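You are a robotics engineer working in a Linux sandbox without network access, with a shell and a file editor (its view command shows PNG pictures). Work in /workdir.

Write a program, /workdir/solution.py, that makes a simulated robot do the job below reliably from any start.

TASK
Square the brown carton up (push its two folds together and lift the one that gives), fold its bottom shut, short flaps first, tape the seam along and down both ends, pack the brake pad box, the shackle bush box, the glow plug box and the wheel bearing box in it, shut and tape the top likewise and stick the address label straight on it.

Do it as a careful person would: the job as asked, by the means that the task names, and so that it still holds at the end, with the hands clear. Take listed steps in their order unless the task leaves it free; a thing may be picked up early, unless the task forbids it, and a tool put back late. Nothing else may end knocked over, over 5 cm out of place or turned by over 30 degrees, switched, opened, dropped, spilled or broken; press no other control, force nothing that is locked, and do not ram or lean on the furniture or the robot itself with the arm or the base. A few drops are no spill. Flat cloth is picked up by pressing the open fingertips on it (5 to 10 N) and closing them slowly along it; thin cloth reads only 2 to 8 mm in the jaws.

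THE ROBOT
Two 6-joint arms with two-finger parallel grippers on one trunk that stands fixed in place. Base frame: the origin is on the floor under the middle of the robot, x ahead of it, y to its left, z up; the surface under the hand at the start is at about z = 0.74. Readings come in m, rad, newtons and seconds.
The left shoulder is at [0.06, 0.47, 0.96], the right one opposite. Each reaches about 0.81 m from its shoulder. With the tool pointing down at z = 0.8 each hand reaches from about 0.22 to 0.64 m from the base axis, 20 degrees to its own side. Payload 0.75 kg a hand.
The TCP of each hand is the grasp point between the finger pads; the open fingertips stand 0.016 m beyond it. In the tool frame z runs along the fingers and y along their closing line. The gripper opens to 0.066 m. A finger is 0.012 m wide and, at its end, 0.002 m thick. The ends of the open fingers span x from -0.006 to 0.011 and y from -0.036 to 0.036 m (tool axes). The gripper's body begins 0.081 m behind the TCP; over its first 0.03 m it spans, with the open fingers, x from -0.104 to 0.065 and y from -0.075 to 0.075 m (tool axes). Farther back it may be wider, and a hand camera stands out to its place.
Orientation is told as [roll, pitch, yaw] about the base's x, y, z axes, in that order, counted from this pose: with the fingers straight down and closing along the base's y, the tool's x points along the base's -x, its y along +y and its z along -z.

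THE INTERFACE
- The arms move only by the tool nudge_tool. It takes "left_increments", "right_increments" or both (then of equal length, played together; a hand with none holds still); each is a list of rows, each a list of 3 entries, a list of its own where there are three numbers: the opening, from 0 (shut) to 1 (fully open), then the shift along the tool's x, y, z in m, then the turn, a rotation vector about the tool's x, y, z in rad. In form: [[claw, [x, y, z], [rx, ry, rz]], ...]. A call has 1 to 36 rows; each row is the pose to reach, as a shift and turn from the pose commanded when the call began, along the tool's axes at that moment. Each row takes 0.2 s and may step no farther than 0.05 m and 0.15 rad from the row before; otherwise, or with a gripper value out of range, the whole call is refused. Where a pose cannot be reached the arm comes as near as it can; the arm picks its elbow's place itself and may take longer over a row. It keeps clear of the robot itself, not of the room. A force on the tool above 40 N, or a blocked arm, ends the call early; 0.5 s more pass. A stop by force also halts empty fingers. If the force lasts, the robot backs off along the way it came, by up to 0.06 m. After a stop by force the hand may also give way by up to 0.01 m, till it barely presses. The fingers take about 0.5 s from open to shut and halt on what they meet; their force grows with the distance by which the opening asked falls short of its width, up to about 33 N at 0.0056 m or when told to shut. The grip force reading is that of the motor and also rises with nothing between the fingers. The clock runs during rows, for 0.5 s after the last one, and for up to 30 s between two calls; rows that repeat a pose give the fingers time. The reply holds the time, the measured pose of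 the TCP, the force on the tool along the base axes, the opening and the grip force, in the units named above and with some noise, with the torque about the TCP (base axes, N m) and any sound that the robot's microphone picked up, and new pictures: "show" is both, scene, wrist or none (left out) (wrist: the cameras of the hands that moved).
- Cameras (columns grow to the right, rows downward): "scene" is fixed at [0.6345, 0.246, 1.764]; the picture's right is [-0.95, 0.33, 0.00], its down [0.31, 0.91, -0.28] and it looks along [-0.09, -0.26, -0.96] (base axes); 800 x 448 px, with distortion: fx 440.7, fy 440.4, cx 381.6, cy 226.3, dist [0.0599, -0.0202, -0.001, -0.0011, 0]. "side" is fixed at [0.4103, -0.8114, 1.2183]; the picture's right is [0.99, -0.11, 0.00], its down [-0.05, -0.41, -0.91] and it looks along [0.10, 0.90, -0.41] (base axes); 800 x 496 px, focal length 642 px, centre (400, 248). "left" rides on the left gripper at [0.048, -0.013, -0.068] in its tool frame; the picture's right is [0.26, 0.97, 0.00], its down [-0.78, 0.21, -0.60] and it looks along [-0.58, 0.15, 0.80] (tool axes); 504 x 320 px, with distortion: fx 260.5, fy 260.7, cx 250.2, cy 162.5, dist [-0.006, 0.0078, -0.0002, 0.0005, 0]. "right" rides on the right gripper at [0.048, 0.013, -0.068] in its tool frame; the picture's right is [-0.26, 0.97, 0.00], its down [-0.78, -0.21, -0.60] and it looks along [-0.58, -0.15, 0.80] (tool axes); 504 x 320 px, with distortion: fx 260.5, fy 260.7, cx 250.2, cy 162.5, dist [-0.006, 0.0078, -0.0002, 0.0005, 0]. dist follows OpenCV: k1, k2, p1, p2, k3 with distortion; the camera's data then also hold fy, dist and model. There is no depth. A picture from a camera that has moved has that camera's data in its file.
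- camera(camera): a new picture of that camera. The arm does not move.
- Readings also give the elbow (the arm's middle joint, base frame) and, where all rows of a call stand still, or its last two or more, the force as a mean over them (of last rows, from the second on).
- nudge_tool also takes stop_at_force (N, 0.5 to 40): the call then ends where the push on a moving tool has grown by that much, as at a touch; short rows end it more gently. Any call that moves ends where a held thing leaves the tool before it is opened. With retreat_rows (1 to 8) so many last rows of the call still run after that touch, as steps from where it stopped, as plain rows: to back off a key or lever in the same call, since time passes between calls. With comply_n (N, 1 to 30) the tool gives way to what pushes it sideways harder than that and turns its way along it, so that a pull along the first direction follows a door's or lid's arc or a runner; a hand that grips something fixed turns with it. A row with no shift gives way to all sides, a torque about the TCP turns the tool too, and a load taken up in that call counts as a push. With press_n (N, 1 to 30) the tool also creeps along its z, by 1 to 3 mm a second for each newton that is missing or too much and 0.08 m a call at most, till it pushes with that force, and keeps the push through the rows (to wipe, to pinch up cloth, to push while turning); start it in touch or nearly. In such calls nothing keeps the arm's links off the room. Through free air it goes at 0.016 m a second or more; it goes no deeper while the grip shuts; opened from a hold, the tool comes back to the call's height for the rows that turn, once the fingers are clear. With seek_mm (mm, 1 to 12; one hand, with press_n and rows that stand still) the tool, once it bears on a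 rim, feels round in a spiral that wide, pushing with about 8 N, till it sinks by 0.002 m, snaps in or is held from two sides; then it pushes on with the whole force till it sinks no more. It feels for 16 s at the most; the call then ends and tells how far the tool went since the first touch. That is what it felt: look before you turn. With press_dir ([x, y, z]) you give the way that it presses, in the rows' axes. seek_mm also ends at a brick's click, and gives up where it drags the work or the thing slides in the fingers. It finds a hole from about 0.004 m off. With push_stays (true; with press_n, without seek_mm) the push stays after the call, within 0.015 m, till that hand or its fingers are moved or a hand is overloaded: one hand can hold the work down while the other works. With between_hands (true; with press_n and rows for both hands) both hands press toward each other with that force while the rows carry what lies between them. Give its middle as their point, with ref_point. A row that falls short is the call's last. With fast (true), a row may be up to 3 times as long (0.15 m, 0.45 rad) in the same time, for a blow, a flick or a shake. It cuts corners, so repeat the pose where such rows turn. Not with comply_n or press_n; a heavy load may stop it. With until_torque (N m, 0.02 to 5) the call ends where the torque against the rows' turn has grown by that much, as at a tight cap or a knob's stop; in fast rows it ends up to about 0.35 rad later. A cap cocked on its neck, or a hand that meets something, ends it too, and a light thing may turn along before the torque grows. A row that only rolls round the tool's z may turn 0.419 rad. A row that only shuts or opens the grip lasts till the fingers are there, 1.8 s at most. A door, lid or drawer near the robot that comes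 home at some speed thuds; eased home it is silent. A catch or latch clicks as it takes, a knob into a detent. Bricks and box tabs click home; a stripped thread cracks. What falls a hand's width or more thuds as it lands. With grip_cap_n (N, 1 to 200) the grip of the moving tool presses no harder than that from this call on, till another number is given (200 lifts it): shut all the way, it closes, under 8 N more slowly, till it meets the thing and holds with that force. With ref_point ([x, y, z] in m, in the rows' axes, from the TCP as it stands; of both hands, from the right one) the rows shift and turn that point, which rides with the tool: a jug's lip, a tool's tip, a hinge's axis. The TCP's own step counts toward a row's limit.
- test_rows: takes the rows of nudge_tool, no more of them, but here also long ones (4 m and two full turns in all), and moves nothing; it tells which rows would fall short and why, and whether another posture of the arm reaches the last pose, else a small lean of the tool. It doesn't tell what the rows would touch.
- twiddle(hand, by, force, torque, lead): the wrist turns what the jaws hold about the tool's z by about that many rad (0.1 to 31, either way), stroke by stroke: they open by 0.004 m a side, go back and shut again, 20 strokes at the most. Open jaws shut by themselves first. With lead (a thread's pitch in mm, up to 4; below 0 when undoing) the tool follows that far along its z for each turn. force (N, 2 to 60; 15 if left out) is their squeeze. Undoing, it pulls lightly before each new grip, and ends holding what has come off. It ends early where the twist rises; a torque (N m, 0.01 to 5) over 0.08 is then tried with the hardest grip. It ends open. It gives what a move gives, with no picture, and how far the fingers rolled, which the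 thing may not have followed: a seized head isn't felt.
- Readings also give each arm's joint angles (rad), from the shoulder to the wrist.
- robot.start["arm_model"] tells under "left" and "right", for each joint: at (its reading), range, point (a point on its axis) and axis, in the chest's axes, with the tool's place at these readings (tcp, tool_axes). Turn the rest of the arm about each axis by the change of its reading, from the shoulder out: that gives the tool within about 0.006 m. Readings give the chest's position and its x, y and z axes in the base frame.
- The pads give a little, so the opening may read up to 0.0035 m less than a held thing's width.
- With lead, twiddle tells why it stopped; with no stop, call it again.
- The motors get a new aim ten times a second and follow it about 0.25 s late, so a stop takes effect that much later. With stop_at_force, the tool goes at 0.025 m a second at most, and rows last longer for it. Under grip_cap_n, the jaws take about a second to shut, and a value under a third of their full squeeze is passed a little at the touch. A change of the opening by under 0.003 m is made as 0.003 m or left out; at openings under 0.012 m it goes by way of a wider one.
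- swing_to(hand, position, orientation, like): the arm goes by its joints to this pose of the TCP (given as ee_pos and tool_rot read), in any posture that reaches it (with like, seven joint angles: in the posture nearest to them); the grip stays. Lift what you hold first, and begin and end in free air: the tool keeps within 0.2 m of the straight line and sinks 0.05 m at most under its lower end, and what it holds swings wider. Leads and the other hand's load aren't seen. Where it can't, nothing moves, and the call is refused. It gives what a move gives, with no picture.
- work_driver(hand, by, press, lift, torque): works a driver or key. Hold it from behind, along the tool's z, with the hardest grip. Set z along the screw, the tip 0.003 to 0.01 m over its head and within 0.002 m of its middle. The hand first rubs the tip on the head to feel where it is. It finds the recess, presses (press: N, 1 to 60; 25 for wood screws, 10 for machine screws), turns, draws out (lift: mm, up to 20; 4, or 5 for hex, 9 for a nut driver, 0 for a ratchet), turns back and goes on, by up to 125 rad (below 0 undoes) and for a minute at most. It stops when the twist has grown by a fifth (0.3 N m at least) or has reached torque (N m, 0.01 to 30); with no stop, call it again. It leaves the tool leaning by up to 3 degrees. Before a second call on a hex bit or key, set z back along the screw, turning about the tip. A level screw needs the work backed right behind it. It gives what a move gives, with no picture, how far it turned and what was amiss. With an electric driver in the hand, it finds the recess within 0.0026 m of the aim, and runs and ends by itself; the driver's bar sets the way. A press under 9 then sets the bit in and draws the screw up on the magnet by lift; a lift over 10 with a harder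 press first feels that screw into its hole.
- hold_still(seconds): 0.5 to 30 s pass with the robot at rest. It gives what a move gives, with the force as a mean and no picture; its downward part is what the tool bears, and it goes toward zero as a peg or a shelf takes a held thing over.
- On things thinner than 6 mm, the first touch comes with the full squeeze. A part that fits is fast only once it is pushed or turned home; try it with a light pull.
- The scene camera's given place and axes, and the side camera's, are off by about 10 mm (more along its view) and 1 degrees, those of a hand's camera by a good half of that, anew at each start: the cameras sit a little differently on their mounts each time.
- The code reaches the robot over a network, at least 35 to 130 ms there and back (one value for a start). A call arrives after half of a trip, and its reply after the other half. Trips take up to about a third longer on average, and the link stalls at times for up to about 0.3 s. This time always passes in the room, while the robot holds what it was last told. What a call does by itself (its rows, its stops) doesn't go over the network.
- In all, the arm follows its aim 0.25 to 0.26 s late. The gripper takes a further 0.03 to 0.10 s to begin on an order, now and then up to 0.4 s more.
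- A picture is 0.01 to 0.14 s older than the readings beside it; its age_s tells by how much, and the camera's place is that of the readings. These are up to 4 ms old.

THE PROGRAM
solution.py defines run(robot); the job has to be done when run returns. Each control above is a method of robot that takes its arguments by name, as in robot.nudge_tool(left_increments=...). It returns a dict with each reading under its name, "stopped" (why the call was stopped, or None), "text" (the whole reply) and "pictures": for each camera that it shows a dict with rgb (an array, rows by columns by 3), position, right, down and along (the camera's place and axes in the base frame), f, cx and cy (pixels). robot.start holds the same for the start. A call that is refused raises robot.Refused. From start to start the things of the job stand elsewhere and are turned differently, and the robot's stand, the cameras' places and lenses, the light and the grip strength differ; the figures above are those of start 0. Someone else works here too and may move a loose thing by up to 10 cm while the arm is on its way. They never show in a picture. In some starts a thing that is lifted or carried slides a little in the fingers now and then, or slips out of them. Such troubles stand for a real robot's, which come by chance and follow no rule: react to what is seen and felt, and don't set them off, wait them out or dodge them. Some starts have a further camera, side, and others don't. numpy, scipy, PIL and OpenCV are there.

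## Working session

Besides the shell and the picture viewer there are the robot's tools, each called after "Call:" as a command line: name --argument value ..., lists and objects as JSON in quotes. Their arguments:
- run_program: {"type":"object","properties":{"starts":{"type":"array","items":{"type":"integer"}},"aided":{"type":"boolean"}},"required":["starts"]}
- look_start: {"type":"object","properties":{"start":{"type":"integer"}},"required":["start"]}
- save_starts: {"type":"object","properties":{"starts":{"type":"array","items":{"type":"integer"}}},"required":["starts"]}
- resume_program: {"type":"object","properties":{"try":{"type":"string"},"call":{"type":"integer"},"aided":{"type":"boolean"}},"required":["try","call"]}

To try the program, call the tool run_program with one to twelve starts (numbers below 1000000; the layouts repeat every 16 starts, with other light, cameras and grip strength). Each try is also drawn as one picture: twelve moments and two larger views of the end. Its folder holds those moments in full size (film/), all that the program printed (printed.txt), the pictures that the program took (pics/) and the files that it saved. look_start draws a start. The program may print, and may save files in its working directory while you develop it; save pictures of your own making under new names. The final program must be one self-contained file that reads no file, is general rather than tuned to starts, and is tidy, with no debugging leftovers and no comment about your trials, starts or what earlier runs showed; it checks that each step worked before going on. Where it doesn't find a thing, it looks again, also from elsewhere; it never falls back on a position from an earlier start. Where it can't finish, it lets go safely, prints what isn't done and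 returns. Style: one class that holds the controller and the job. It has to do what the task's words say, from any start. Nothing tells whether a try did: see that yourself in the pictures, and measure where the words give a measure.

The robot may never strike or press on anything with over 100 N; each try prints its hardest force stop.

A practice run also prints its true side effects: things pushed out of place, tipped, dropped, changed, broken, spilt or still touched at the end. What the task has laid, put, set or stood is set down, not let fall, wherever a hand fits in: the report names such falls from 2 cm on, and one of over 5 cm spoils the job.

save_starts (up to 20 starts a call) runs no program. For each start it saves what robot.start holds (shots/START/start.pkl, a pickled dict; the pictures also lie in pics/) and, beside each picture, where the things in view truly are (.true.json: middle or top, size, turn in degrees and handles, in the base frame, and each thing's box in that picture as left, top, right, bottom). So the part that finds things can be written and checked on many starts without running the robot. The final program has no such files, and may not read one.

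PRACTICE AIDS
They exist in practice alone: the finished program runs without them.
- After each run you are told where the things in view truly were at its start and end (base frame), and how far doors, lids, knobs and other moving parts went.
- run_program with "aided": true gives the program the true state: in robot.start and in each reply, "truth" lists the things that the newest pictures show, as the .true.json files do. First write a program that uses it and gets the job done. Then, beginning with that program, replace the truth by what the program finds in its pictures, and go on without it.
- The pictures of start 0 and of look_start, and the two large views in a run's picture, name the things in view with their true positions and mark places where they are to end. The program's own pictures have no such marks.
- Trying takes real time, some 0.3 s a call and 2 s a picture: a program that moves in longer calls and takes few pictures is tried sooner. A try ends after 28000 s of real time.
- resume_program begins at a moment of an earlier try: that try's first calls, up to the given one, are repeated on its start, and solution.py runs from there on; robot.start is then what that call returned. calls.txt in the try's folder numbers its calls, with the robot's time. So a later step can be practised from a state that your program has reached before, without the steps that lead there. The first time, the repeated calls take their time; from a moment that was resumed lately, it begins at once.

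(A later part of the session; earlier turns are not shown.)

```bash
cd /workdir && ls && wc -l src/*.py dev/*.py && cat src/00_head.py src/10_math.py src/15_shapes.py
```

```text
dev
pics
runs
shots
solution.py
src
start0
v
    73 src/00_head.py
   155 src/10_math.py
    57 src/15_shapes.py
   110 src/20_calib.py
   188 src/30_vision.py
   212 src/40_control.py
   129 src/60_square.py
    75 src/62_flaps.py
    96 src/64_tape.py
    77 src/66_flip.py
    96 src/70_pack.py
    57 src/80_label.py
    98 src/90_job.py
    35 dev/base0.py
    73 dev/cal.py
    26 dev/calx.py
    26 dev/caly.py
    52 dev/calz.py
   247 dev/core.py
     8 dev/crop.py
    51 dev/design.py
   124 dev/devjob.py
    46 dev/dry.py
    51 dev/dry2.py
    25 dev/ev1.py
    22 dev/ev2.py
    25 dev/fitarm.py
    28 dev/fric.py
     6 dev/full.py
     8 dev/grid.py
  1423 dev/job.py
    26 dev/lay.py
    11 dev/mont.py
    15 dev/ortho.py
    10 dev/plot.py
    10 dev/recal.py
    15 dev/rect.py
     9 dev/roll.py
    54 dev/sfm.py
     6 dev/sol_all.py
   255 dev/steps.py
     6 dev/sub.py
    10 dev/sum.py
    19 dev/t.py
    19 dev/top.py
    30 dev/vw.py
  4194 total
"""Squares a flat carton up, tapes its bottom, packs four boxes in it, tapes its top and labels it."""
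from contextlib import suppress
from functools import partial
from itertools import islice, product
from types import SimpleNamespace

import cv2
import numpy as np
from scipy.sparse import coo_matrix
from scipy.sparse.csgraph import connected_components
from scipy.spatial.transform import Rotation

X, Y, Z = np.eye(3)
ZERO = np.zeros(3)
rad = np.radians

# ---- The robot
HANDS = ("left", "right")
CAMERAS = ("left", "right", "scene", "side")
SIDE = {"left": 1, "right": -1}
DOWN = np.diag([-1.0, 1.0, -1.0])
LINK_TO_TOOL = np.array([[0.0, 0, 1], [0, 1, 0], [-1, 0, 0]])
SHOULDER = {h: np.array([0.06, 0.47 * SIDE[h], 0.96]) for h in HANDS}
JOINT_SIGN = {"left": np.array([-1.0, 1, 1, -1, 1, -1]), "right": np.ones(6)}
JOINT_LOW = np.array([-3.054, -1.815, 0.035, -3.054, -1.833, -3.054])
JOINT_HIGH = np.array([3.054, 1.222, 3.107, 3.054, 2.199, 3.054])
UPPER_ARM, FOREARM, HAND_LENGTH = np.array([0.06, 0, 0.3]), 0.3, 0.1997
OPENING = 0.066
TIP = np.array([0.00475, 0, 0.016])  # middle of the fingers' ends, tool axes
NAIL = np.array([0.0095, 0, 0.016])  # their edge on the camera's side
EYE, GAZE = np.array([0.048, 0, -0.068]), np.array([-0.5, 0, 0.866])  # a hand's camera, and where it sees best
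# How the soft joints yield: to the links' weight, to their own friction, and to a load.
LINK_WEIGHT = 9.81 * np.array([0.9, 0.6, 0.9])
SAG = np.array([0, 2.1, 2.3, 15, 8, 0]) * 1e-3
FRICTION = np.array([4.3, 2.5, 9.0, 4, 3.3, 7]) * 1e-3
LOAD_FRICTION = np.array([0, 1.2, 0.1, 0, 0, 0]) * 1e-3
STIFFNESS = np.array([75.0, 250, 220, 50, 110, 15])
SHOULDER_TORQUE = 9.0  # about the upright axis; with more the arm counts as blocked
# Joint poses that show the table from many sides while they exercise every joint.
SURVEY = {
    "left": [[0.3, 0.6, 1.0, 0.4, 1.9, -1.9], [-0.1, -0.2, 1.7, 0.5, 1.1, -1.9], [0.4, 0.4, 1.2, 0.0, 1.6, -0.8],
             [1.0, 0.0, 2.0, -0.6, 0.8, -0.8], [1.4, -0.4, 2.1, -0.7, 1.5, -0.7], [-0.6, -0.3, 2.3, 0.8, 1.8, 0.5],
             [0.4, 0.2, 1.9, 1.1, 1.0, 0.4], [0.7, 0.4, 0.9, 0.0, 1.5, 1.0], [0.5, 0.5, 1.2, 0.3, 1.7, 1.2],
             [0.4, 0.0, 1.7, 0.9, 0.9, 1.4]],
    "right": [[0.8, -0.1, 2.0, 0.9, 0.5, 1.9], [0.5, 0.4, 1.3, 0.6, 0.9, 1.9], [1.0, -0.1, 1.8, 0.0, 1.2, 1.0],
              [1.3, -0.2, 1.9, -0.4, 1.1, 1.0], [0.9, 0.5, 1.2, -0.8, 1.3, 0.7], [0.5, 0.7, 0.7, 0.6, 1.9, -0.2],
              [-0.4, -0.4, 2.3, 1.0, 1.5, 0.4], [0.6, 0.4, 1.1, -0.2, 1.5, -1.6], [0.4, -0.7, 2.3, 0.0, 0.5, -1.1],
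              [0.2, -0.1, 1.7, 0.0, 1.6, 0.2]],
}
# Expected errors of a camera: six joint offsets, the shift of the arm's foot, the shift and the turn of the mount.
WRIST_PRIOR = [0.02, 0.01, 0.01, 0.04, 0.04, 0.04] + [0.006, 0.006, 0.003] + [0.006] * 6
FIXED_PRIOR = [1.0] * 6 + [0.012] * 3 + [1.0] * 3 + [0.02] * 3
TOOL_PRIOR, JOINT_NOISE = 0.003, 0.001  # of the tool's place, and of a joint's reading

# ---- The things
TABLE = 0.74
LONG, SHORT, HEIGHT, FLAP = 0.223, 0.153, 0.101, 0.075  # the carton, between the middles of its walls
FLOOR, RIM = 0.748, 0.845  # of the upright carton
BOXES = {"brake pad box": (0.1, 0.052, 0.038), "shackle bush box": (0.08, 0.044, 0.04),
         "glow plug box": (0.1, 0.036, 0.024), "wheel bearing box": (0.056, 0.056, 0.022)}
BOX_COLOURS = dict(zip(BOXES, ("red", "green", "yellow", "blue")))
# A colour meets all of its rows: a * log(red / green) + b * log(blue / green) + c * log(green) > d.
COLOURS = {"red": [(1, 0, 0, 0.55), (1, 1, 0, 0.3)], "green": [(-1, 0, 0, 0.17), (0, -1, 0, 0.17)],
           "yellow": [(-1, 0, 0, -0.25), (1, 0, 0, -0.1), (-1, -1, 0, 0.38)], "blue": [(-1, 1, 0, 0.4), (0, 1, 0, 0.2)],
           "orange": [(1, 0, 0, 0.17), (0, -1, 0, 0.6), (0, 0, 1, 4)], "white": [(0, 1, 0, -0.17), (0, 0, 1, 5.1)],
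           "dark": [(0, 0, -1, -4.5), (0, 1, 0, -0.15), (-1, 0, 0, -0.15)]}
ROLL, ROLLER = np.array([0.126, 0.026, 0]), np.array([0.235, -0.033, 0])  # of the tape gun, from its handle's middle
LABEL, FEEDER = (0.114, 0.076), (0.118, 0.12, 0.075)
# The boxes go in a heap in the middle, clear of the short flaps' swing: how far along, and how high over the floor.
SLOTS = {"brake pad box": (-0.027, 0), "shackle bush box": (0.031, 0),
         "glow plug box": (0.002, 0.04), "wheel bearing box": (0.002, 0.064)}
SPOT, SKEW = np.array([0.385, -0.135, TABLE]), rad(-15)  # where and how turned both hands reach all of the carton


# ---- Geometry

def unit(v):
    return np.asarray(v, float) / np.linalg.norm(v)


def spin(vector):
    return Rotation.from_rotvec(vector).as_matrix()


def rotvec(R):
    return Rotation.from_matrix(R).as_rotvec()


def rot_x(a):
    return np.array([[1, 0, 0], [0, np.cos(a), -np.sin(a)], [0, np.sin(a), np.cos(a)]])


def rot_y(a):
    return np.array([[np.cos(a), 0, np.sin(a)], [0, 1, 0], [-np.sin(a), 0, np.cos(a)]])


def rot_z(a):
    return np.array([[np.cos(a), -np.sin(a), 0], [np.sin(a), np.cos(a), 0], [0, 0, 1]])


def wrap(angle, period=np.pi):
    return (angle + period / 2) % period - period / 2


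def at_height(point, z):
    return np.array([point[0], point[1], z])


def slant(direction, degrees):
    """The upright tipped toward a level direction."""
    return Z * np.cos(rad(degrees)) + np.asarray(direction) * np.sin(rad(degrees))


def tool(back, camera):
    """Tool axes from the way back along the fingers and the side that the hand's camera is on."""
    z = -unit(back)
    x = unit(camera - z * (camera @ z))
    return np.column_stack([x, np.cross(z, x), z])


def goal(point, R, grip=None, force=ZERO, by=ZERO):
    """A waypoint that brings the tool's point `by` to `point`, pushing with `force`."""
    return SimpleNamespace(p=np.asarray(point, float) - R @ by, R=R, grip=grip, force=np.asarray(force, float))


def watching(point, out, lean, distance):
    """A waypoint from which a hand's camera, standing off toward `out`, looks at a point."""
    return goal(point, tool(slant(out, lean), out), 1.0, by=EYE + distance * GAZE)


def shifted(w, shift, grip=None, force=ZERO):
    return goal(w.p + shift, w.R, w.grip if grip is None else grip, force)


def blend(a, b, t):
    return goal(a.p + (b.p - a.p) * t, spin(rotvec(b.R @ a.R.T) * t) @ a.R, b.grip, a.force + (b.force - a.force) * t)


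def steps(a, b, step, turn):
    """How many rows it takes from waypoint a to waypoint b."""
    spans = (np.linalg.norm(b.p - a.p) / step, np.linalg.norm(rotvec(b.R @ a.R.T)) / turn,
             np.linalg.norm(b.force - a.force) / 4)
    return max(1, int(np.ceil(max(spans) - 1e-6)))


# ---- The arms' kinematics

def chain(hand, q):
    """Elbow, wrist, TCP and tool axes at these joint angles."""
    a = q * JOINT_SIGN[hand]
    R = rot_z(a[0]) @ rot_y(a[1])
    elbow = SHOULDER[hand] + R @ UPPER_ARM
    R = R @ rot_y(a[2] - np.pi / 2)
    wrist = elbow + FOREARM * R[:, 0]
    R = R @ rot_x(a[3]) @ rot_y(a[4]) @ rot_x(a[5]) @ LINK_TO_TOOL
    return elbow, wrist, wrist + HAND_LENGTH * R[:, 2], R


def forward(hand, q):
    return chain(hand, q)[2:]


def postures(hand, p, R):
    """The joint angles that give this pose, for both bends of the wrist; none if it is too far."""
    w = p - HAND_LENGTH * R[:, 2] - SHOULDER[hand]
    reach, upper, crank = np.linalg.norm(w), np.linalg.norm(UPPER_ARM), np.arctan2(UPPER_ARM[0], UPPER_ARM[2])
    if not 0.05 < reach < upper + FOREARM - 1e-4:
        return []
    a0 = np.arctan2(w[1], w[0])
    a1 = np.arccos(w[2] / reach) - np.arccos((upper ** 2 + reach ** 2 - FOREARM ** 2) / (2 * upper * reach)) - crank
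    a2 = np.pi - np.arccos((upper ** 2 + FOREARM ** 2 - reach ** 2) / (2 * upper * FOREARM)) + crank
    M = (rot_z(a0) @ rot_y(a1 + a2 - np.pi / 2)).T @ R @ LINK_TO_TOOL.T
    return [JOINT_SIGN[hand] * [a0, a1, a2, np.arctan2(s * M[1, 0], -s * M[2, 0]),
                                s * np.arccos(np.clip(M[0, 0], -1, 1)), np.arctan2(s * M[0, 1], s * M[0, 2])]
            for s in (1, -1)]


def nearest_posture(hand, p, R, near):
    return min(postures(hand, p, R), key=lambda q: np.abs(q - near).sum(), default=None)


def ease(q):
    """How far a posture is from the joints' limits and from a stretched elbow (rad)."""
    return min((q - JOINT_LOW).min(), (JOINT_HIGH - q).min(), q[2] - 0.4)


def best_posture(hand, way, offsets):
    """The posture to begin a way in, and the least ease that it leaves along the way."""
    dense = [blend(a, b, t) for a, b in zip(way, way[1:]) for t in np.linspace(0, 1, steps(a, b, 0.03, 0.12) + 1)[1:]]
    best = None, -9
    for first in postures(hand, way[0].p, way[0].R):
        q, least = first, min(ease(first - offsets), 0.3 + 0.01 * np.sign(first[4]))
        for w in dense:
            last, q = q, nearest_posture(hand, w.p, w.R, q)
            if q is None:
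                return None, -9
            least = min(least, ease(q - offsets), 0.9 - np.abs(q - last).max())
        if least > best[1]:
            best = first, least
    return best


def within_reach(hand, w, by=TIP, margin=0.1):
    """The waypoint, leaning about the tool's point `by` toward the shoulder as far as the reach demands."""
    point = w.p + w.R @ by
    axis = unit(np.cross(-w.R[:, 2], SHOULDER[hand] - point))
    for angle in rad(np.arange(0, 46, 2)):
        leaning = goal(point, spin(angle * axis) @ w.R, w.grip, w.force, by)
        if max(map(ease, postures(hand, leaning.p, leaning.R)), default=0) > margin:
            return leaning
    return w


def yielding(hand, q, direction, force, moment):
    """How far the command has to lead the joints for them to stand at q, having come from `direction`."""
    def state(angles):
        elbow, wrist, p, R = chain(hand, angles)
        return LINK_WEIGHT @ [elbow[2], wrist[2], wrist[2] + 0.07 * R[2, 2]], p, R

    energy, p, R = state(q)
    weight, load = np.zeros(6), np.zeros(6)
    for j in range(6):
        e, pj, Rj = state(q + 1e-5 * np.eye(6)[j])
        D = Rj @ R.T
        weight[j] = (e - energy) / 1e-5
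        load[j] = (force @ (pj - p) + moment @ [D[2, 1], D[0, 2], D[1, 0]]) / 1e-5
    return SAG * weight + direction * (FRICTION + LOAD_FRICTION * np.abs(weight)) + load / STIFFNESS


# ---- Shapes

def block(centre, axes, size):
    return SimpleNamespace(centre=np.asarray(centre, float), axes=axes, size=np.asarray(size, float))


def grid(*spans):
    """Points that fill a box, each span given as (from, to, count)."""
    return np.stack(np.meshgrid(*[np.linspace(*span) for span in spans]), -1).reshape(-1, 3)


def hand_points(width):
    """Points on the fingers and the body of a hand whose jaws stand `width` apart, in tool axes."""
    fingers = [[x, side * y, TIP[2] - depth]
               for side in (1, -1) for depth in (0, 0.007, 0.014, 0.022, 0.03, 0.04, 0.05, 0.065, 0.08)
               for x in (-0.4 * depth, 0, NAIL[0] + 0.12 * depth) for y in (width / 2, width / 2 + 0.002 + 0.42 * depth)]
    return np.vstack([fingers, grid((-0.027, 0.027, 3), (-0.078, 0.078, 9), (-0.102, -0.078, 2)),
                      grid((0.04, 0.066, 2), (-0.022, 0.022, 3), (-0.095, -0.068, 2)),
                      grid((-0.122, -0.04, 5), (-0.022, 0.022, 3), (-0.14, -0.088, 4)),
                      grid((-0.035, 0.035, 3), (-0.035, 0.035, 3), (-0.23, -0.12, 7))])


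def clearance(points, blocks):
    """The least distance of points from blocks; below zero where they are inside."""
    least = 1.0
    for b in blocks:
        out = np.abs((points - b.centre) @ b.axes) - b.size / 2
        least = min(least, (np.linalg.norm(np.maximum(out, 0), axis=1) + np.minimum(out.max(1), 0)).min())
    return least


def hand_clearance(way, blocks):
    """How far a hand keeps from blocks along a way, with the openings that the way gives."""
    poses = [blend(a, b, t) for a, b in zip(way, way[1:]) for t in np.linspace(0, 1, steps(a, b, 0.02, 0.2) + 1)]
    return clearance(np.vstack([w.p + hand_points(OPENING * w.grip) @ w.R.T for w in poses]), blocks)


def footprint(centre, yaw, length, width):
    """Points low over the table that fill an oblong."""
    points = grid((-length / 2, length / 2, 15), (-width / 2, width / 2, 15), (0.01, 0.01, 1))
    return at_height(centre, TABLE) + points @ rot_z(yaw).T


def gun_blocks(gun):
    axes, foot = rot_z(gun.yaw), at_height(gun.centre, TABLE)
    return [block(foot + axes @ middle, axes @ rot_z(rad(turn)), size) for middle, turn, size in (
        ([0.004, 0, 0], 0, [0.128, 0.024, 0.09]), ([0.16, -0.025, 0], 0, [0.18, 0.045, 0.12]),
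        *[([0.126, 0.026, 0], turn, [0.106, 0.044, 0.12]) for turn in (0, 45, 90, 135)])]


def open_carton_blocks(carton):
    """The room that the upright carton takes with its long flaps spread."""
    axes = rot_z(carton.yaw)
    flaps = [block(at_height(carton.centre, RIM) + side * SHORT / 2 * axes[:, 1] + FLAP / 2 * slant(side * axes[:, 1], 60),
                   axes @ rot_x(-side * rad(60)), [LONG, 0.02, FLAP]) for side in (1, -1)]
    return flaps + [block(at_height(carton.centre, TABLE + 0.09), axes, [LONG + 0.006, SHORT + 0.006, 0.18])]
```

```bash
cd /workdir && cat src/20_calib.py src/30_vision.py
```

```text
# ---- Calibration from pictures

def tool_pose(hand, q, errors):
    """Where a tool truly is at these readings of its joints."""
    p, R = forward(hand, q + errors[:6])
    return p + errors[6:9], R


def camera_pose(view, errors):
    """Where a camera truly was, given the errors of its arm and of its mount."""
    if view.name not in HANDS:
        return view.position + errors[6:9], spin(errors[12:]) @ view.axes
    p, R = tool_pose(view.name, view.joints, errors)
    return p + R @ (view.mount[0] + errors[9:12]), R @ spin(errors[12:]) @ view.mount[1]


def sensitivity(pose, errors):
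    """How a pose shifts and turns with each of the errors."""
    p, R = pose(errors)
    return np.array([np.r_[on - p, rotvec(axes @ R.T)] for on, axes in map(pose, errors + 1e-5 * np.eye(15))]).T / 1e-5


def rays(points, axes):
    d = np.c_[points, np.ones(len(points))] @ np.swapaxes(axes, -1, -2)
    return d / np.linalg.norm(d, axis=1, keepdims=True)


def features(view, mask):
    grey = cv2.createCLAHE(2, (4, 4)).apply(cv2.cvtColor(view.rgb, cv2.COLOR_RGB2GRAY))
    keys, words = cv2.SIFT_create(1500, 4, 0.02, enable_precise_upscale=True).detectAndCompute(grey, mask)
    if len(keys) < 2:
        return np.zeros((2, 2)), np.zeros((2, 128), np.float32)
    points = (np.array([k.pt for k in keys]) - view.K[:2, 2]) / np.diag(view.K)[:2]
    return points, np.sqrt(words / np.maximum(words.sum(1, keepdims=True), 1))


def match(one, other, seen, known):
    """Index pairs of the features that two views share."""
    likeness = seen[1] @ known[1].T
    a, b = np.arange(len(likeness)), likeness.argmax(1)
    best, good = likeness[a, b], likeness.argmax(0)[b] == a
    likeness[a, b] = 0
    good &= 1 - best < 0.64 * (1 - likeness.max(1))
    skew = np.cross(rays(seen[0], one.axes), rays(known[0][b], other.axes)) @ unit(one.position - other.position)
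    pairs = np.c_[a, b][good & (np.abs(skew) < 0.2)]
    if len(pairs) >= 12:
        _, kept = cv2.findEssentialMat(seen[0][pairs[:, 0]], known[0][pairs[:, 1]], np.eye(3), cv2.RANSAC, 0.999, 0.005)
        if kept is not None and kept.sum() >= 12:
            return pairs[kept[:, 0] > 0]
    return pairs[:0]


def tracks(views, masks):
    """Sightings (view, landmark, image point) of the landmarks that three or more views share."""
    found = [features(v, masks.get(v.name)) for v in views]
    first = np.cumsum([0] + [len(f[0]) for f in found])
    links = np.vstack([match(views[i], views[j], found[i], found[j]) + first[[i, j]]
                       for i in range(len(views)) for j in range(i)])
    graph = coo_matrix((np.ones(len(links)), links.T), shape=(first[-1], first[-1]))
    mark = connected_components(graph, directed=False)[1]
    view = np.repeat(np.arange(len(views)), np.diff(first))
    count = np.bincount(mark)
    keep = ((count >= 3) & (count == np.bincount(np.unique(np.c_[mark, view], axis=0)[:, 0])))[mark]
    return view[keep], np.unique(mark[keep], return_inverse=True)[1], np.vstack([f[0] for f in found])[keep]


def adjust(views, view, mark, seen):
    """Bundle adjustment: the errors of every camera, and what is left of each sighting's miss (px)."""
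    def per_mark(values):
        total = np.zeros((mark.max() + 1,) + values.shape[1:])
        np.add.at(total, mark, values)
        return total

    prior = np.diag(np.array(2 * WRIST_PRIOR + 2 * FIXED_PRIOR + 6 * len(views) * [JOINT_NOISE]) ** -2)
    for k, hand in enumerate(HANDS):
        q = next(v.joints for v in views if v.name == hand)
        J = sensitivity(partial(tool_pose, hand, q), np.zeros(15))[:3] / TOOL_PRIOR
        prior[15 * k:15 * k + 15, 15 * k:15 * k + 15] += J.T @ J
    unknown = np.zeros(len(prior))
    share = np.array([np.eye(15, len(prior), 15 * CAMERAS.index(v.name)) + np.eye(15, 6) @ np.eye(6, len(prior), 60 + 6 * i)
                      for i, v in enumerate(views)])
    focal = np.array([v.K[0, 0] for v in views])[view]
    ray = np.vstack([rays(seen[view == i], v.axes) for i, v in enumerate(views)])
    across = np.eye(3) - ray[:, :, None] * ray[:, None]
    origin = np.array([v.position for v in views])[view, :, None]
    marks = np.linalg.solve(per_mark(across) + 1e-6 * np.eye(3), per_mark(across @ origin))[..., 0]
    for slack in np.repeat([30, 15, 8, 4, 2, 1, 1, 1], 3):
        P, R = map(np.array, zip(*map(camera_pose, views, share @ unknown)))
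        effect = np.array([sensitivity(partial(camera_pose, v), e) for v, e in zip(views, share @ unknown)]) @ share
        offset = marks[mark] - P[view]
        local = np.einsum("nji,nj->ni", R[view], offset)
        depth = np.maximum(local[:, 2:], 0.05)
        miss = (local[:, :2] / depth - seen) * focal[:, None]
        size = np.linalg.norm(miss, axis=1)
        weight = 2 * (local[:, 2] > 0.05) / np.hypot(1, size / slack)
        slope = np.concatenate([np.tile(np.eye(2), (len(view), 1, 1)), -(local[:, :2] / depth)[..., None]], 2)
        by_mark = slope @ R[view].transpose(0, 2, 1) * (weight * focal / depth[:, 0])[:, None, None]
        by_error = np.concatenate([-by_mark, np.cross(by_mark, offset[:, None])], 2) @ effect[view]
        miss, back = (miss * weight[:, None])[..., None], by_mark.transpose(0, 2, 1)
        height = marks[:, 2:, None] - TABLE  # landmarks near the table's top are drawn onto it
        level = (slack == 1) * (np.abs(height) < 0.006) / (0.003 ** 2 + 2 * height ** 2) * np.outer(Z, Z)
        inverse = np.linalg.inv(per_mark(back @ by_mark) + level + 100 * np.eye(3))
        mixed, pull = per_mark(back @ by_error), per_mark(back @ miss) + level[..., 2:] * height
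        J, W = by_error.reshape(-1, len(prior)), mixed.reshape(-1, len(prior))
        change = np.linalg.solve(J.T @ J + prior - W.T @ (inverse @ mixed).reshape(W.shape),
                                 W.T @ (inverse @ pull).ravel() - J.T @ miss.ravel() - prior @ unknown)
        unknown += change
        marks -= (inverse @ (pull + (mixed @ change)[..., None]))[..., 0]
    return dict(zip(CAMERAS, unknown[:60].reshape(4, 15))), size


# ---- Fitting models to pictures
# A model turns rows of parameters into faces (each a corner and its two sides) and into coloured points.

def colour_map(rgb, colour):
    """How well each pixel has one of the colours that are named, from 0 to 1."""
    red, green, blue = cv2.split(np.log(cv2.GaussianBlur(rgb, (0, 0), 0.7) + np.float32(12)))
    u, v = red - green, blue - green
    return np.clip(0.5 + 5 * np.max([np.min([a * u + b * v + c * green - least for a, b, c, least in COLOURS[name]], 0)
                                     for name in colour.split()], 0), 0, 1)


def edge_map(rgb):
    """How clearly an edge runs through each pixel, for eight directions."""
    logs = cv2.GaussianBlur(np.log(rgb + np.float32(20)), (0, 0), 1)
    dx, dy = cv2.Sobel(logs, -1, 1, 0), cv2.Sobel(logs, -1, 0, 1)
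    tensor = cv2.GaussianBlur(np.dstack([(a * b).sum(2) for a, b in ((dx, dx), (dx, dy), (dy, dy))]), (0, 0), 0.8)
    turns = np.arange(8) * np.pi / 4
    sharp = np.maximum(tensor @ np.float32([-1 - 2 * np.cos(turns), -4 * np.sin(turns), -1 + 2 * np.cos(turns)]), 0)
    return sharp / (sharp + 0.2)


def unveiled(rgb):
    """The pixels that do not show the black robot, which reaches in from the picture's border."""
    smooth = cv2.blur(rgb, (3, 3))
    black = cv2.morphologyEx(np.uint8((smooth.max(2) < 52) & (np.ptp(smooth, 2) < 16)), cv2.MORPH_OPEN, np.ones((7, 7)))
    regions = cv2.connectedComponents(np.pad(black, 1, constant_values=1))[1]
    return 1 - cv2.dilate(np.float32(regions == regions[0, 0])[1:-1, 1:-1], np.ones((7, 7)))


def project(view, points):
    local = (points - view.pose[0]) @ view.pose[1]
    return local[..., :2] / np.maximum(local[..., 2:], 1e-3) * np.diag(view.K)[:2] + view.K[:2, 2]


def sample(picture, pixels, *layer):
    """The picture's values at pixel places; zero outside it."""
    column, row = np.moveaxis(np.rint(pixels).astype(int), -1, 0)
    inside = (row >= 0) & (row < picture.shape[0]) & (column >= 0) & (column < picture.shape[1])
    return picture[(row * inside, column * inside) + layer] * inside


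def hidden(eye, points, faces):
    """Which points, given for each row of faces, lie behind a face."""
    frames = faces[:, :, [1, 2, 0]] - [ZERO, ZERO, eye]
    s, t, depth = np.moveaxis((points - eye)[:, None] @ np.linalg.inv(frames), -1, 0)
    return ((depth > 1.004) & (np.minimum(s, t) > 0.01) & (np.maximum(s, t) < depth - 0.01)).any(1)


def agreement(view, maps, faces, points):
    """For the edges and for each colour: how well the maps bear the model out, as far as it is in sight."""
    def share(values, pixels, among=True):
        return values.mean(1) / np.maximum((sample(maps["free"], pixels) * among).mean(1), 0.4 * np.mean(among))

    shares = {}
    for colour in points:
        pixels = project(view, points[colour])
        shares[colour] = sample(maps[colour], pixels).mean(1) if colour == "dark" else share(sample(maps[colour], pixels), pixels)
    if faces is not None:
        corner, a, b = np.moveaxis(faces, 2, 0)
        starts, sides = np.hstack([corner, corner, corner + a, corner + b]), np.hstack([a, b, b, a])
        along = (starts[:, :, None] + np.linspace(0.08, 0.92, 7)[:, None] * sides[:, :, None]).reshape(len(faces), -1, 3)
        pixels, shown = project(view, along), ~hidden(view.pose[0], along, faces)
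        run = pixels[:, 1::7] - pixels[:, ::7]
        direction = np.rint(np.arctan2(run[..., 1], run[..., 0]) * 8 / np.pi).astype(int) % 8
        shares["edges"] = share(sample(maps["edges"], pixels, np.repeat(direction, 7, 1)) * shown, pixels, shown if len(faces) == 1 else True)
    return shares


def feature_maps(view, colours, scale, outline):
    """What a view is matched by; the edges are the picture's own, or those round the colour `outline`."""
    maps, picture = {"free": unveiled(view.rgb)}, view.rgb
    for colour in colours:
        maps[colour] = colour_map(view.rgb, colour.removeprefix("no "))
        if colour == outline:
            maps[colour] = cv2.morphologyEx(maps[colour], cv2.MORPH_CLOSE, np.ones((int(0.003 * scale + 1) * 2 + 1,) * 2))
            picture = 100 * cv2.merge([maps[colour]] * 3) + 80
        maps[colour] *= (-1 if colour.startswith("no ") else 1) * (1 if colour == "dark" else maps["free"])
    return {**maps, "edges": edge_map(picture) * maps["free"][..., None]}


def fit(views, model, start, spread, crowd=1200, outline=None):
    """The parameters within start ± spread that suit the views best, found by evolution from coarse to fine;
    and how well the two best views agree with them."""
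    def soften(sharp, blur, scale):
        soft = {name: cv2.GaussianBlur(picture, (0, 0), blur * scale) for name, picture in sharp.items()}
        soft["edges"] -= cv2.blur(sharp["edges"], (int(3 * blur * scale + 6) * 2 + 1,) * 2)
        return {**soft, "edges": soft["edges"] * (2 + 400 * blur)}

    def score(rows):
        shape = model(rows)
        return sum(sum(agreement(view, soft, *shape).values()) for view, soft in zip(views, blurred))

    start, spread, random = np.array(start, float), np.array(spread, float), np.random.default_rng(0)
    faces, points = model(start[None])
    middle = (faces[:, :, 0] if faces is not None else next(iter(points.values()))).mean((0, 1))
    scales = [view.K[0, 0] / np.linalg.norm(middle - view.pose[0]) for view in views]
    maps = [feature_maps(view, points, scale, outline) for view, scale in zip(views, scales)]
    rows = np.vstack([start, start + spread * random.uniform(-1, 1, (crowd, len(start)))])
    for blur in (0.008, 0.003, 0.001):
        blurred = [soften(sharp, blur, scale) for sharp, scale in zip(maps, scales)]
        for _ in range(7):
            best = rows[np.argsort(-np.concatenate([score(part) for part in np.array_split(rows, 1 + len(rows) // 300)]))[:12]]
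            parents, mates = best[random.integers(12, size=(2, 120))]
            rows = np.where(random.random(parents.shape) < 0.25, mates, parents)
            size = spread * np.exp(random.uniform(-5, -0.7, (120, 1))) * (random.random(rows.shape) < 2.5 / len(start))
            rows = np.vstack([best, np.clip(rows + size * random.normal(size=rows.shape), start - spread, start + spread)])
    shares = [agreement(view, {**sharp, "edges": cv2.dilate(sharp["edges"], None)}, *model(best[:1]))
              for view, sharp in zip(views, maps)]
    return best[0], {name: np.sort([share[name][0] for share in shares])[-2:].mean() for name in shares[0]}


def heading(yaw):
    return np.stack([np.cos(yaw), np.sin(yaw), 0 * yaw], -1)


def placed(rows, points, z=TABLE):
    """Points of a thing whose x, y and yaw head each row."""
    along = heading(rows[:, 2])
    return np.c_[rows[:, :2], np.full(len(rows), z)][:, None] + points @ np.stack([along, np.cross(Z, along), 0 * along + Z], 1)


def sleeve(middle, a, b, c):
    """The four faces that run along c from round the parallelogram a, b."""
    middle, a, b, c = np.broadcast_arrays(middle, a, b, c)
    corner = middle - (a + b) / 2
    return np.stack([np.stack([corner + shift, side, c], 1) for shift, side in ((0, a), (a, b), (a + b, -a), (b, -b))], 1)


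def lying_carton(rows):
    """Rows: x, y and yaw of the long wall that lies on the table, and the angle of the short walls to it."""
    along, shear = heading(rows[:, 2]), rows[:, 3:]
    across, length = np.cross(Z, along), HEIGHT + 2 * FLAP
    up = (SHORT - 0.003 * np.cos(shear)) * (Z * np.sin(shear) - across * np.cos(shear))
    middle = np.c_[rows[:, :2], np.full(len(rows), TABLE + 0.003)] + up / 2 - length / 2 * along
    return sleeve(middle, (LONG - 0.003 * np.cos(shear)) * across, up, length * along), {}


def standing_carton(rows, rim):
    """Rows: x, y, yaw, the angle between the walls, and how far the right, far, left and near flaps are folded in."""
    walls = sleeve(np.c_[rows[:, :2], np.full(len(rows), TABLE)], LONG * heading(rows[:, 2]),
                   SHORT * heading(rows[:, 2] + rows[:, 3]), (rim - TABLE) * Z)
    corner, side, up = np.moveaxis(walls, 2, 0)
    along, angles = side / np.linalg.norm(side, axis=2, keepdims=True), rows[:, 4:, None]
    hinge = corner + up + 0.003 * along - np.outer([0, 0.005, 0, 0.005], Z)
    flaps = np.stack([hinge, side - 0.006 * along, FLAP * (Z * np.cos(angles) + np.cross(Z, along) * np.sin(angles))], 2)
    return np.hstack([walls, flaps]), {}


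def colour_patch(rows, size, colour):
    """Rows: x and y of a box, whichever way it is turned."""
    centre = np.c_[rows, np.full(len(rows), TABLE + 0.7 * size[2])][:, None]
    return None, {colour: centre + disc(ZERO, (0.01, 0.022), [0], 8), "no " + colour: centre + disc(ZERO, [0.08], [0])}


def lying_box(rows, size, colour):
    """Rows: x, y, yaw and the height of the box's underside."""
    along = heading(rows[:, 2])
    end = np.c_[rows[:, :2], rows[:, 3] + size[2] / 2] - size[0] / 2 * along
    points = placed(rows, grid((-0.45, 0.45, 7), (-0.43, 0.43, 5), (0.1, 0.92, 3)) * size, 0) + rows[:, None, 3:] * Z
    return sleeve(end, size[1] * np.cross(Z, along), size[2] * Z, size[0] * along), {colour: points, colour + " white": points}


def disc(centre, radii, heights, count=14):
    return np.array([[centre[0] + r * np.cos(a), centre[1] + r * np.sin(a), z]
                     for r in radii for z in heights for a in np.arange(count) * 2 * np.pi / count + 100 * (r + z)])


def gun_points(face):
    """Coloured points on the tape gun, in its own axes; `face` is the sign of the roll's side that is in view."""
    handle = grid((-0.057, 0.064, 8), (-0.01, 0.01, 2), (-0.014, 0.014, 2))
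    return {"red": np.vstack([handle, disc(ROLL, (0.02, 0.033), [0.024 * face])]),
            "orange": disc(ROLL, (0.041, 0.051), [0.024 * face]), "dark": disc(ROLLER, (0.004, 0.008), [0.025 * face], 4)}


def lying_gun(rows):
    """Rows: x, y and yaw of the handle's middle."""
    return None, {colour: placed(rows, points, TABLE + 0.029) for colour, points in gun_points(1).items()}


def lying_label(rows):
    """Rows: x, y and yaw of the label on its feeder."""
    corner, along, across = np.moveaxis(placed(rows, np.array([[-1, -1, 0], [1, -1, 0], [-1, 1, 0]]) * (*LABEL, 0) / 2, TABLE + FEEDER[2]), 1, 0)
    white = grid((-0.47, 0.47, 9), (-0.46, 0.46, 7), (0, 0, 1)) * (*LABEL, 0)
    dark = np.vstack([grid((-0.028, 0.08, 8), (-0.05, 0.05, 2), (0, 0, 1)), grid((0.065, 0.08, 2), (-0.04, 0.04, 4), (0, 0, 1))])
    return np.stack([corner, along - corner, across - corner], 1)[:, None], {
        "white": placed(rows, white, TABLE + FEEDER[2]), "dark": placed(rows, dark, TABLE + FEEDER[2])}
```

```bash
cd /workdir && cat src/40_control.py
```

```text
class CartonJob:
    """The controller of both arms and the job that they do. A step that fails raises RuntimeError."""

    def __init__(self, robot):
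        self.robot = robot
        self.reply = robot.start
        self.cameras = [name for name in CAMERAS if name in robot.start["pictures"]]
        self.errors = {name: np.zeros(15) for name in CAMERAS}
        self.posture = {h: self.joints(h) for h in HANDS}
        self.aim = {h: goal(*self.pose(h), grip=1.0) for h in HANDS}
        self.command = dict(self.aim)
        self.direction = {h: np.zeros(6) for h in HANDS}
        self.load = {h: None for h in HANDS}
        self.adrift = set()  # hands whose commanded pose is known only roughly
        self.heard = ""

    # ---- Readings

    def call(self, name, **arguments):
        reply = getattr(self.robot, name)(**arguments)
        self.reply = {**self.reply, **reply}
        self.heard += " ".join(line for line in reply["text"].split("\n") if "heard" in line)
        return reply

    def read_pose(self, hand):
        turn = Rotation.from_euler("xyz", self.reply[hand + "_tool_rot"]).as_matrix()
        return np.array(self.reply[hand + "_ee_pos"]), turn @ DOWN

    def joints(self, hand):
        """The joint angles as they are read."""
        coarse = np.delete(self.reply[hand + "_joint angles"], 2)
        fine = nearest_posture(hand, *self.read_pose(hand), coarse)
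        return fine if fine is not None and np.abs(fine - coarse).max() < 0.01 else coarse

    def pose(self, hand):
        """Where the tool truly is."""
        return tool_pose(hand, self.joints(hand), self.errors[hand])

    def standing(self, hand, q, grip):
        """The waypoint at which the tool is when the arm truly stands at q."""
        return shifted(goal(*forward(hand, q), grip), self.errors[hand][6:9])

    def where(self, hand, point=TIP):
        p, R = self.pose(hand)
        return p + R @ point

    def opening(self, hand):
        return self.reply[hand + "_opening"]

    # ---- Motion

    def lead(self, hand, q, force, grip):
        """The pose to command so that the arm truly stands at q and pushes with `force`."""
        self.direction[hand] = np.clip(self.direction[hand] + (q - self.posture[hand]) / 0.003, -1, 1)
        self.posture[hand] = q
        moment, load = ZERO, self.load[hand]
        if load:
            R = forward(hand, q)[1]
            moment = np.cross(R @ load.point, force) + np.cross(R @ load.middle, load.weight * Z)
            force = force + load.weight * Z
        lead = yielding(hand, q, self.direction[hand], force, moment)
        return goal(*forward(hand, q - self.errors[hand][:6] + lead), grip)

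    def swing(self, hand, q):
        """Goes to a posture by the joints, which also makes the commanded pose known again."""
        grip = self.aim[hand].grip
        command = self.lead(hand, q, ZERO, grip)
        self.call("swing_to", hand=hand, position=command.p.tolist(), like=np.insert(q, 2, 0).tolist(),
                  orientation=Rotation.from_matrix(command.R @ DOWN).as_euler("xyz").tolist())
        self.command[hand], self.aim[hand] = command, self.standing(hand, q, grip)
        self.adrift.discard(hand)

    def recover(self, hand, known):
        """Takes up the place where a stop has left the arm; `known` if that is the commanded pose now."""
        q = self.joints(hand) + self.errors[hand][:6]
        grip = self.command[hand].grip
        self.posture[hand], self.direction[hand] = q, np.zeros(6)
        self.aim[hand], self.command[hand] = goal(*self.pose(hand), grip), goal(*self.read_pose(hand), grip)
        self.adrift.add(hand)
        if not known:
            with suppress(self.robot.Refused):
                self.swing(hand, q)

    def play(self, commands, hold, **options):
        """Sends commanded poses, the same number for each hand, in as few calls as may be."""
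        rows, last = [], {h: self.command[h] for h in commands}
        for poses in zip(*commands.values()):
            target = dict(zip(commands, poses))
            count = max(steps(last[h], target[h], 0.049, 0.148) for h in target)
            rows += [{h: blend(last[h], target[h], (i + 1) / count) for h in target} for i in range(count)]
            last = target
        rows += [last] * hold
        while rows:
            count = 1
            while count < min(36, len(rows)) and all(
                    np.linalg.norm(rotvec(self.command[h].R.T @ w.R)) < 2.9 for h, w in rows[count].items()):
                count += 1
            for h in commands:
                base = self.command[h]
                options[h + "_increments"] = [[float(row[h].grip), (base.R.T @ (row[h].p - base.p)).tolist(),
                                               rotvec(base.R.T @ row[h].R).tolist()] for row in rows[:count]]
            reply = self.call("nudge_tool", **options)
            self.command.update(rows[count - 1])
            if reply["stopped"] or "out of reach" in reply["text"]:
                for h in HANDS if reply["stopped"] else commands:
                    self.recover(h, "measured one" in reply["text"])
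                raise RuntimeError("a move ended early: " + str(reply["stopped"] or "out of reach"))
            rows = rows[count:]

    def move(self, ways, step=0.03, turn=0.12, hold=0, **options):
        """Moves hands in step along straight lines through their waypoints."""
        aim, posture, path = dict(self.aim), dict(self.posture), {h: [] for h in ways}
        for points in zip(*ways.values()):
            count = max(steps(aim[h], w, step, turn) for h, w in zip(ways, points))
            for h, w in zip(ways, points):
                w = shifted(w, ZERO, aim[h].grip if w.grip is None else w.grip, w.force)
                for i in range(count):
                    on = blend(aim[h], w, (i + 1) / count)
                    posture[h] = nearest_posture(h, on.p - self.errors[h][6:9], on.R, posture[h])
                    if posture[h] is None:
                        raise RuntimeError(f"the {h} hand cannot reach {on.p.round(2)}")
                    path[h].append((posture[h], on.force, on.grip))
                aim[h] = w
        self.aim = aim
        self.play({h: [self.lead(h, *row) for row in path[h]] for h in ways}, hold, **options)

    def go(self, hand, *way, **options):
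        self.move({hand: way}, **options)

    def grip(self, hand, opening, hold=3, **options):
        self.go(hand, shifted(self.aim[hand], ZERO, opening, self.aim[hand].force), hold=hold, **options)

    def travel(self, postures_wanted, grips=None, hold=0):
        """Moves hands through free air, straight in their joints."""
        for h, q in postures_wanted.items():
            if h in self.adrift:
                with suppress(self.robot.Refused):
                    self.swing(h, self.posture[h])
            if q[4] * self.posture[h][4] < 0:
                self.swing(h, q)
        start = dict(self.posture)
        count = 1 + int(max(np.abs(q - start[h]).max() for h, q in postures_wanted.items()) / 0.1)
        commands = {}
        for h, q in postures_wanted.items():
            self.aim[h] = self.standing(h, q, (grips or {}).get(h, self.aim[h].grip))
            commands[h] = [self.lead(h, on, ZERO, self.aim[h].grip) for on in np.linspace(start[h], q, count + 1)[1:]]
        self.play(commands, hold)

    def plan(self, hand, way):
        return best_posture(hand, [shifted(w, -self.errors[hand][6:9]) for w in way], self.errors[hand][:6])

    def easiest(self, hand, ways):
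        """The first of the ways that a hand can go with ease, else the best."""
        return max(ways, key=lambda way: min(self.plan(hand, way)[1], 0.06))

    def begin(self, ways):
        """Travels to the first waypoints, in postures that serve for the whole ways."""
        firsts = {h: self.plan(h, way) for h, way in ways.items()}
        for h, (_, least) in firsts.items():
            if least < 0:
                raise RuntimeError(f"the {h} hand cannot go the way from {ways[h][0].p.round(2)}")
        self.travel({h: q for h, (q, _) in firsts.items()}, {h: way[0].grip for h, way in ways.items()})

    def park(self, *hands):
        """Takes hands up beside the work, where their cameras look at it."""
        rest = {h: watching(SPOT + [-0.01, 0, 0.11], SIDE[h] * Y, 16, 0.47) for h in hands or HANDS}
        self.travel({h: postures(h, w.p, w.R)[0] for h, w in rest.items()}, {h: 1.0 for h in rest}, hold=1)

    # ---- Pictures

    def view(self, name, picture):
        U, _, V = np.linalg.svd(np.column_stack([picture["right"], picture["down"], picture["along"]]))
        K = np.array([[picture["f"], 0, picture["cx"]], [0, picture.get("fy", picture["f"]), picture["cy"]], [0, 0, 1]])
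        maps = cv2.initUndistortRectifyMap(K, np.array(picture.get("dist", np.zeros(5))), None, K, picture["rgb"].shape[1::-1], cv2.CV_32F)
        rgb = cv2.remap(picture["rgb"], *maps, cv2.INTER_CUBIC, borderMode=cv2.BORDER_REPLICATE)
        view = SimpleNamespace(name=name, rgb=rgb, K=K, position=np.array(picture["position"]), axes=U @ V)
        if name in HANDS:
            p, R = self.read_pose(name)
            view.joints, view.mount = self.joints(name), (R.T @ (view.position - p), R.T @ view.axes)
        view.arms = {h: self.joints(h) for h in HANDS}
        view.pose = camera_pose(view, self.errors[name])
        return view

    def look(self, *names):
        names = [name for name in names or CAMERAS if name in self.cameras]
        return [self.view(name, self.call("camera", camera=name)["pictures"][name]) for name in names]

    def calibrate(self):
        """Looks round the table and works the errors of the joints and cameras out from the pictures."""
        views = [self.view(name, picture) for name, picture in self.robot.start["pictures"].items()]
        for h in HANDS:
            self.swing(h, self.posture[h])
        for left, right in zip(SURVEY["left"], SURVEY["right"]):
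            self.travel({"left": np.array(left), "right": np.array(right)}, hold=1)
            views += self.look(*HANDS)
        self.park()
        views += self.look(*HANDS)
        masks = {}
        for h in HANDS:
            fingers = np.percentile([v.rgb.max(2) for v in views if v.name == h], 75, axis=0) < 60
            masks[h] = cv2.erode((~fingers).astype(np.uint8), np.ones((9, 9)))
        self.errors, misses = adjust(views, *tracks(views, masks))
        if np.median(misses) > 1:
            raise RuntimeError("the pictures do not agree with each other")
        for v in views:
            v.pose = camera_pose(v, self.errors[v.name])
        for h in HANDS:
            self.posture[h] = self.posture[h] + self.errors[h][:6]
            self.aim[h] = self.standing(h, self.posture[h], 1.0)
        return views
```

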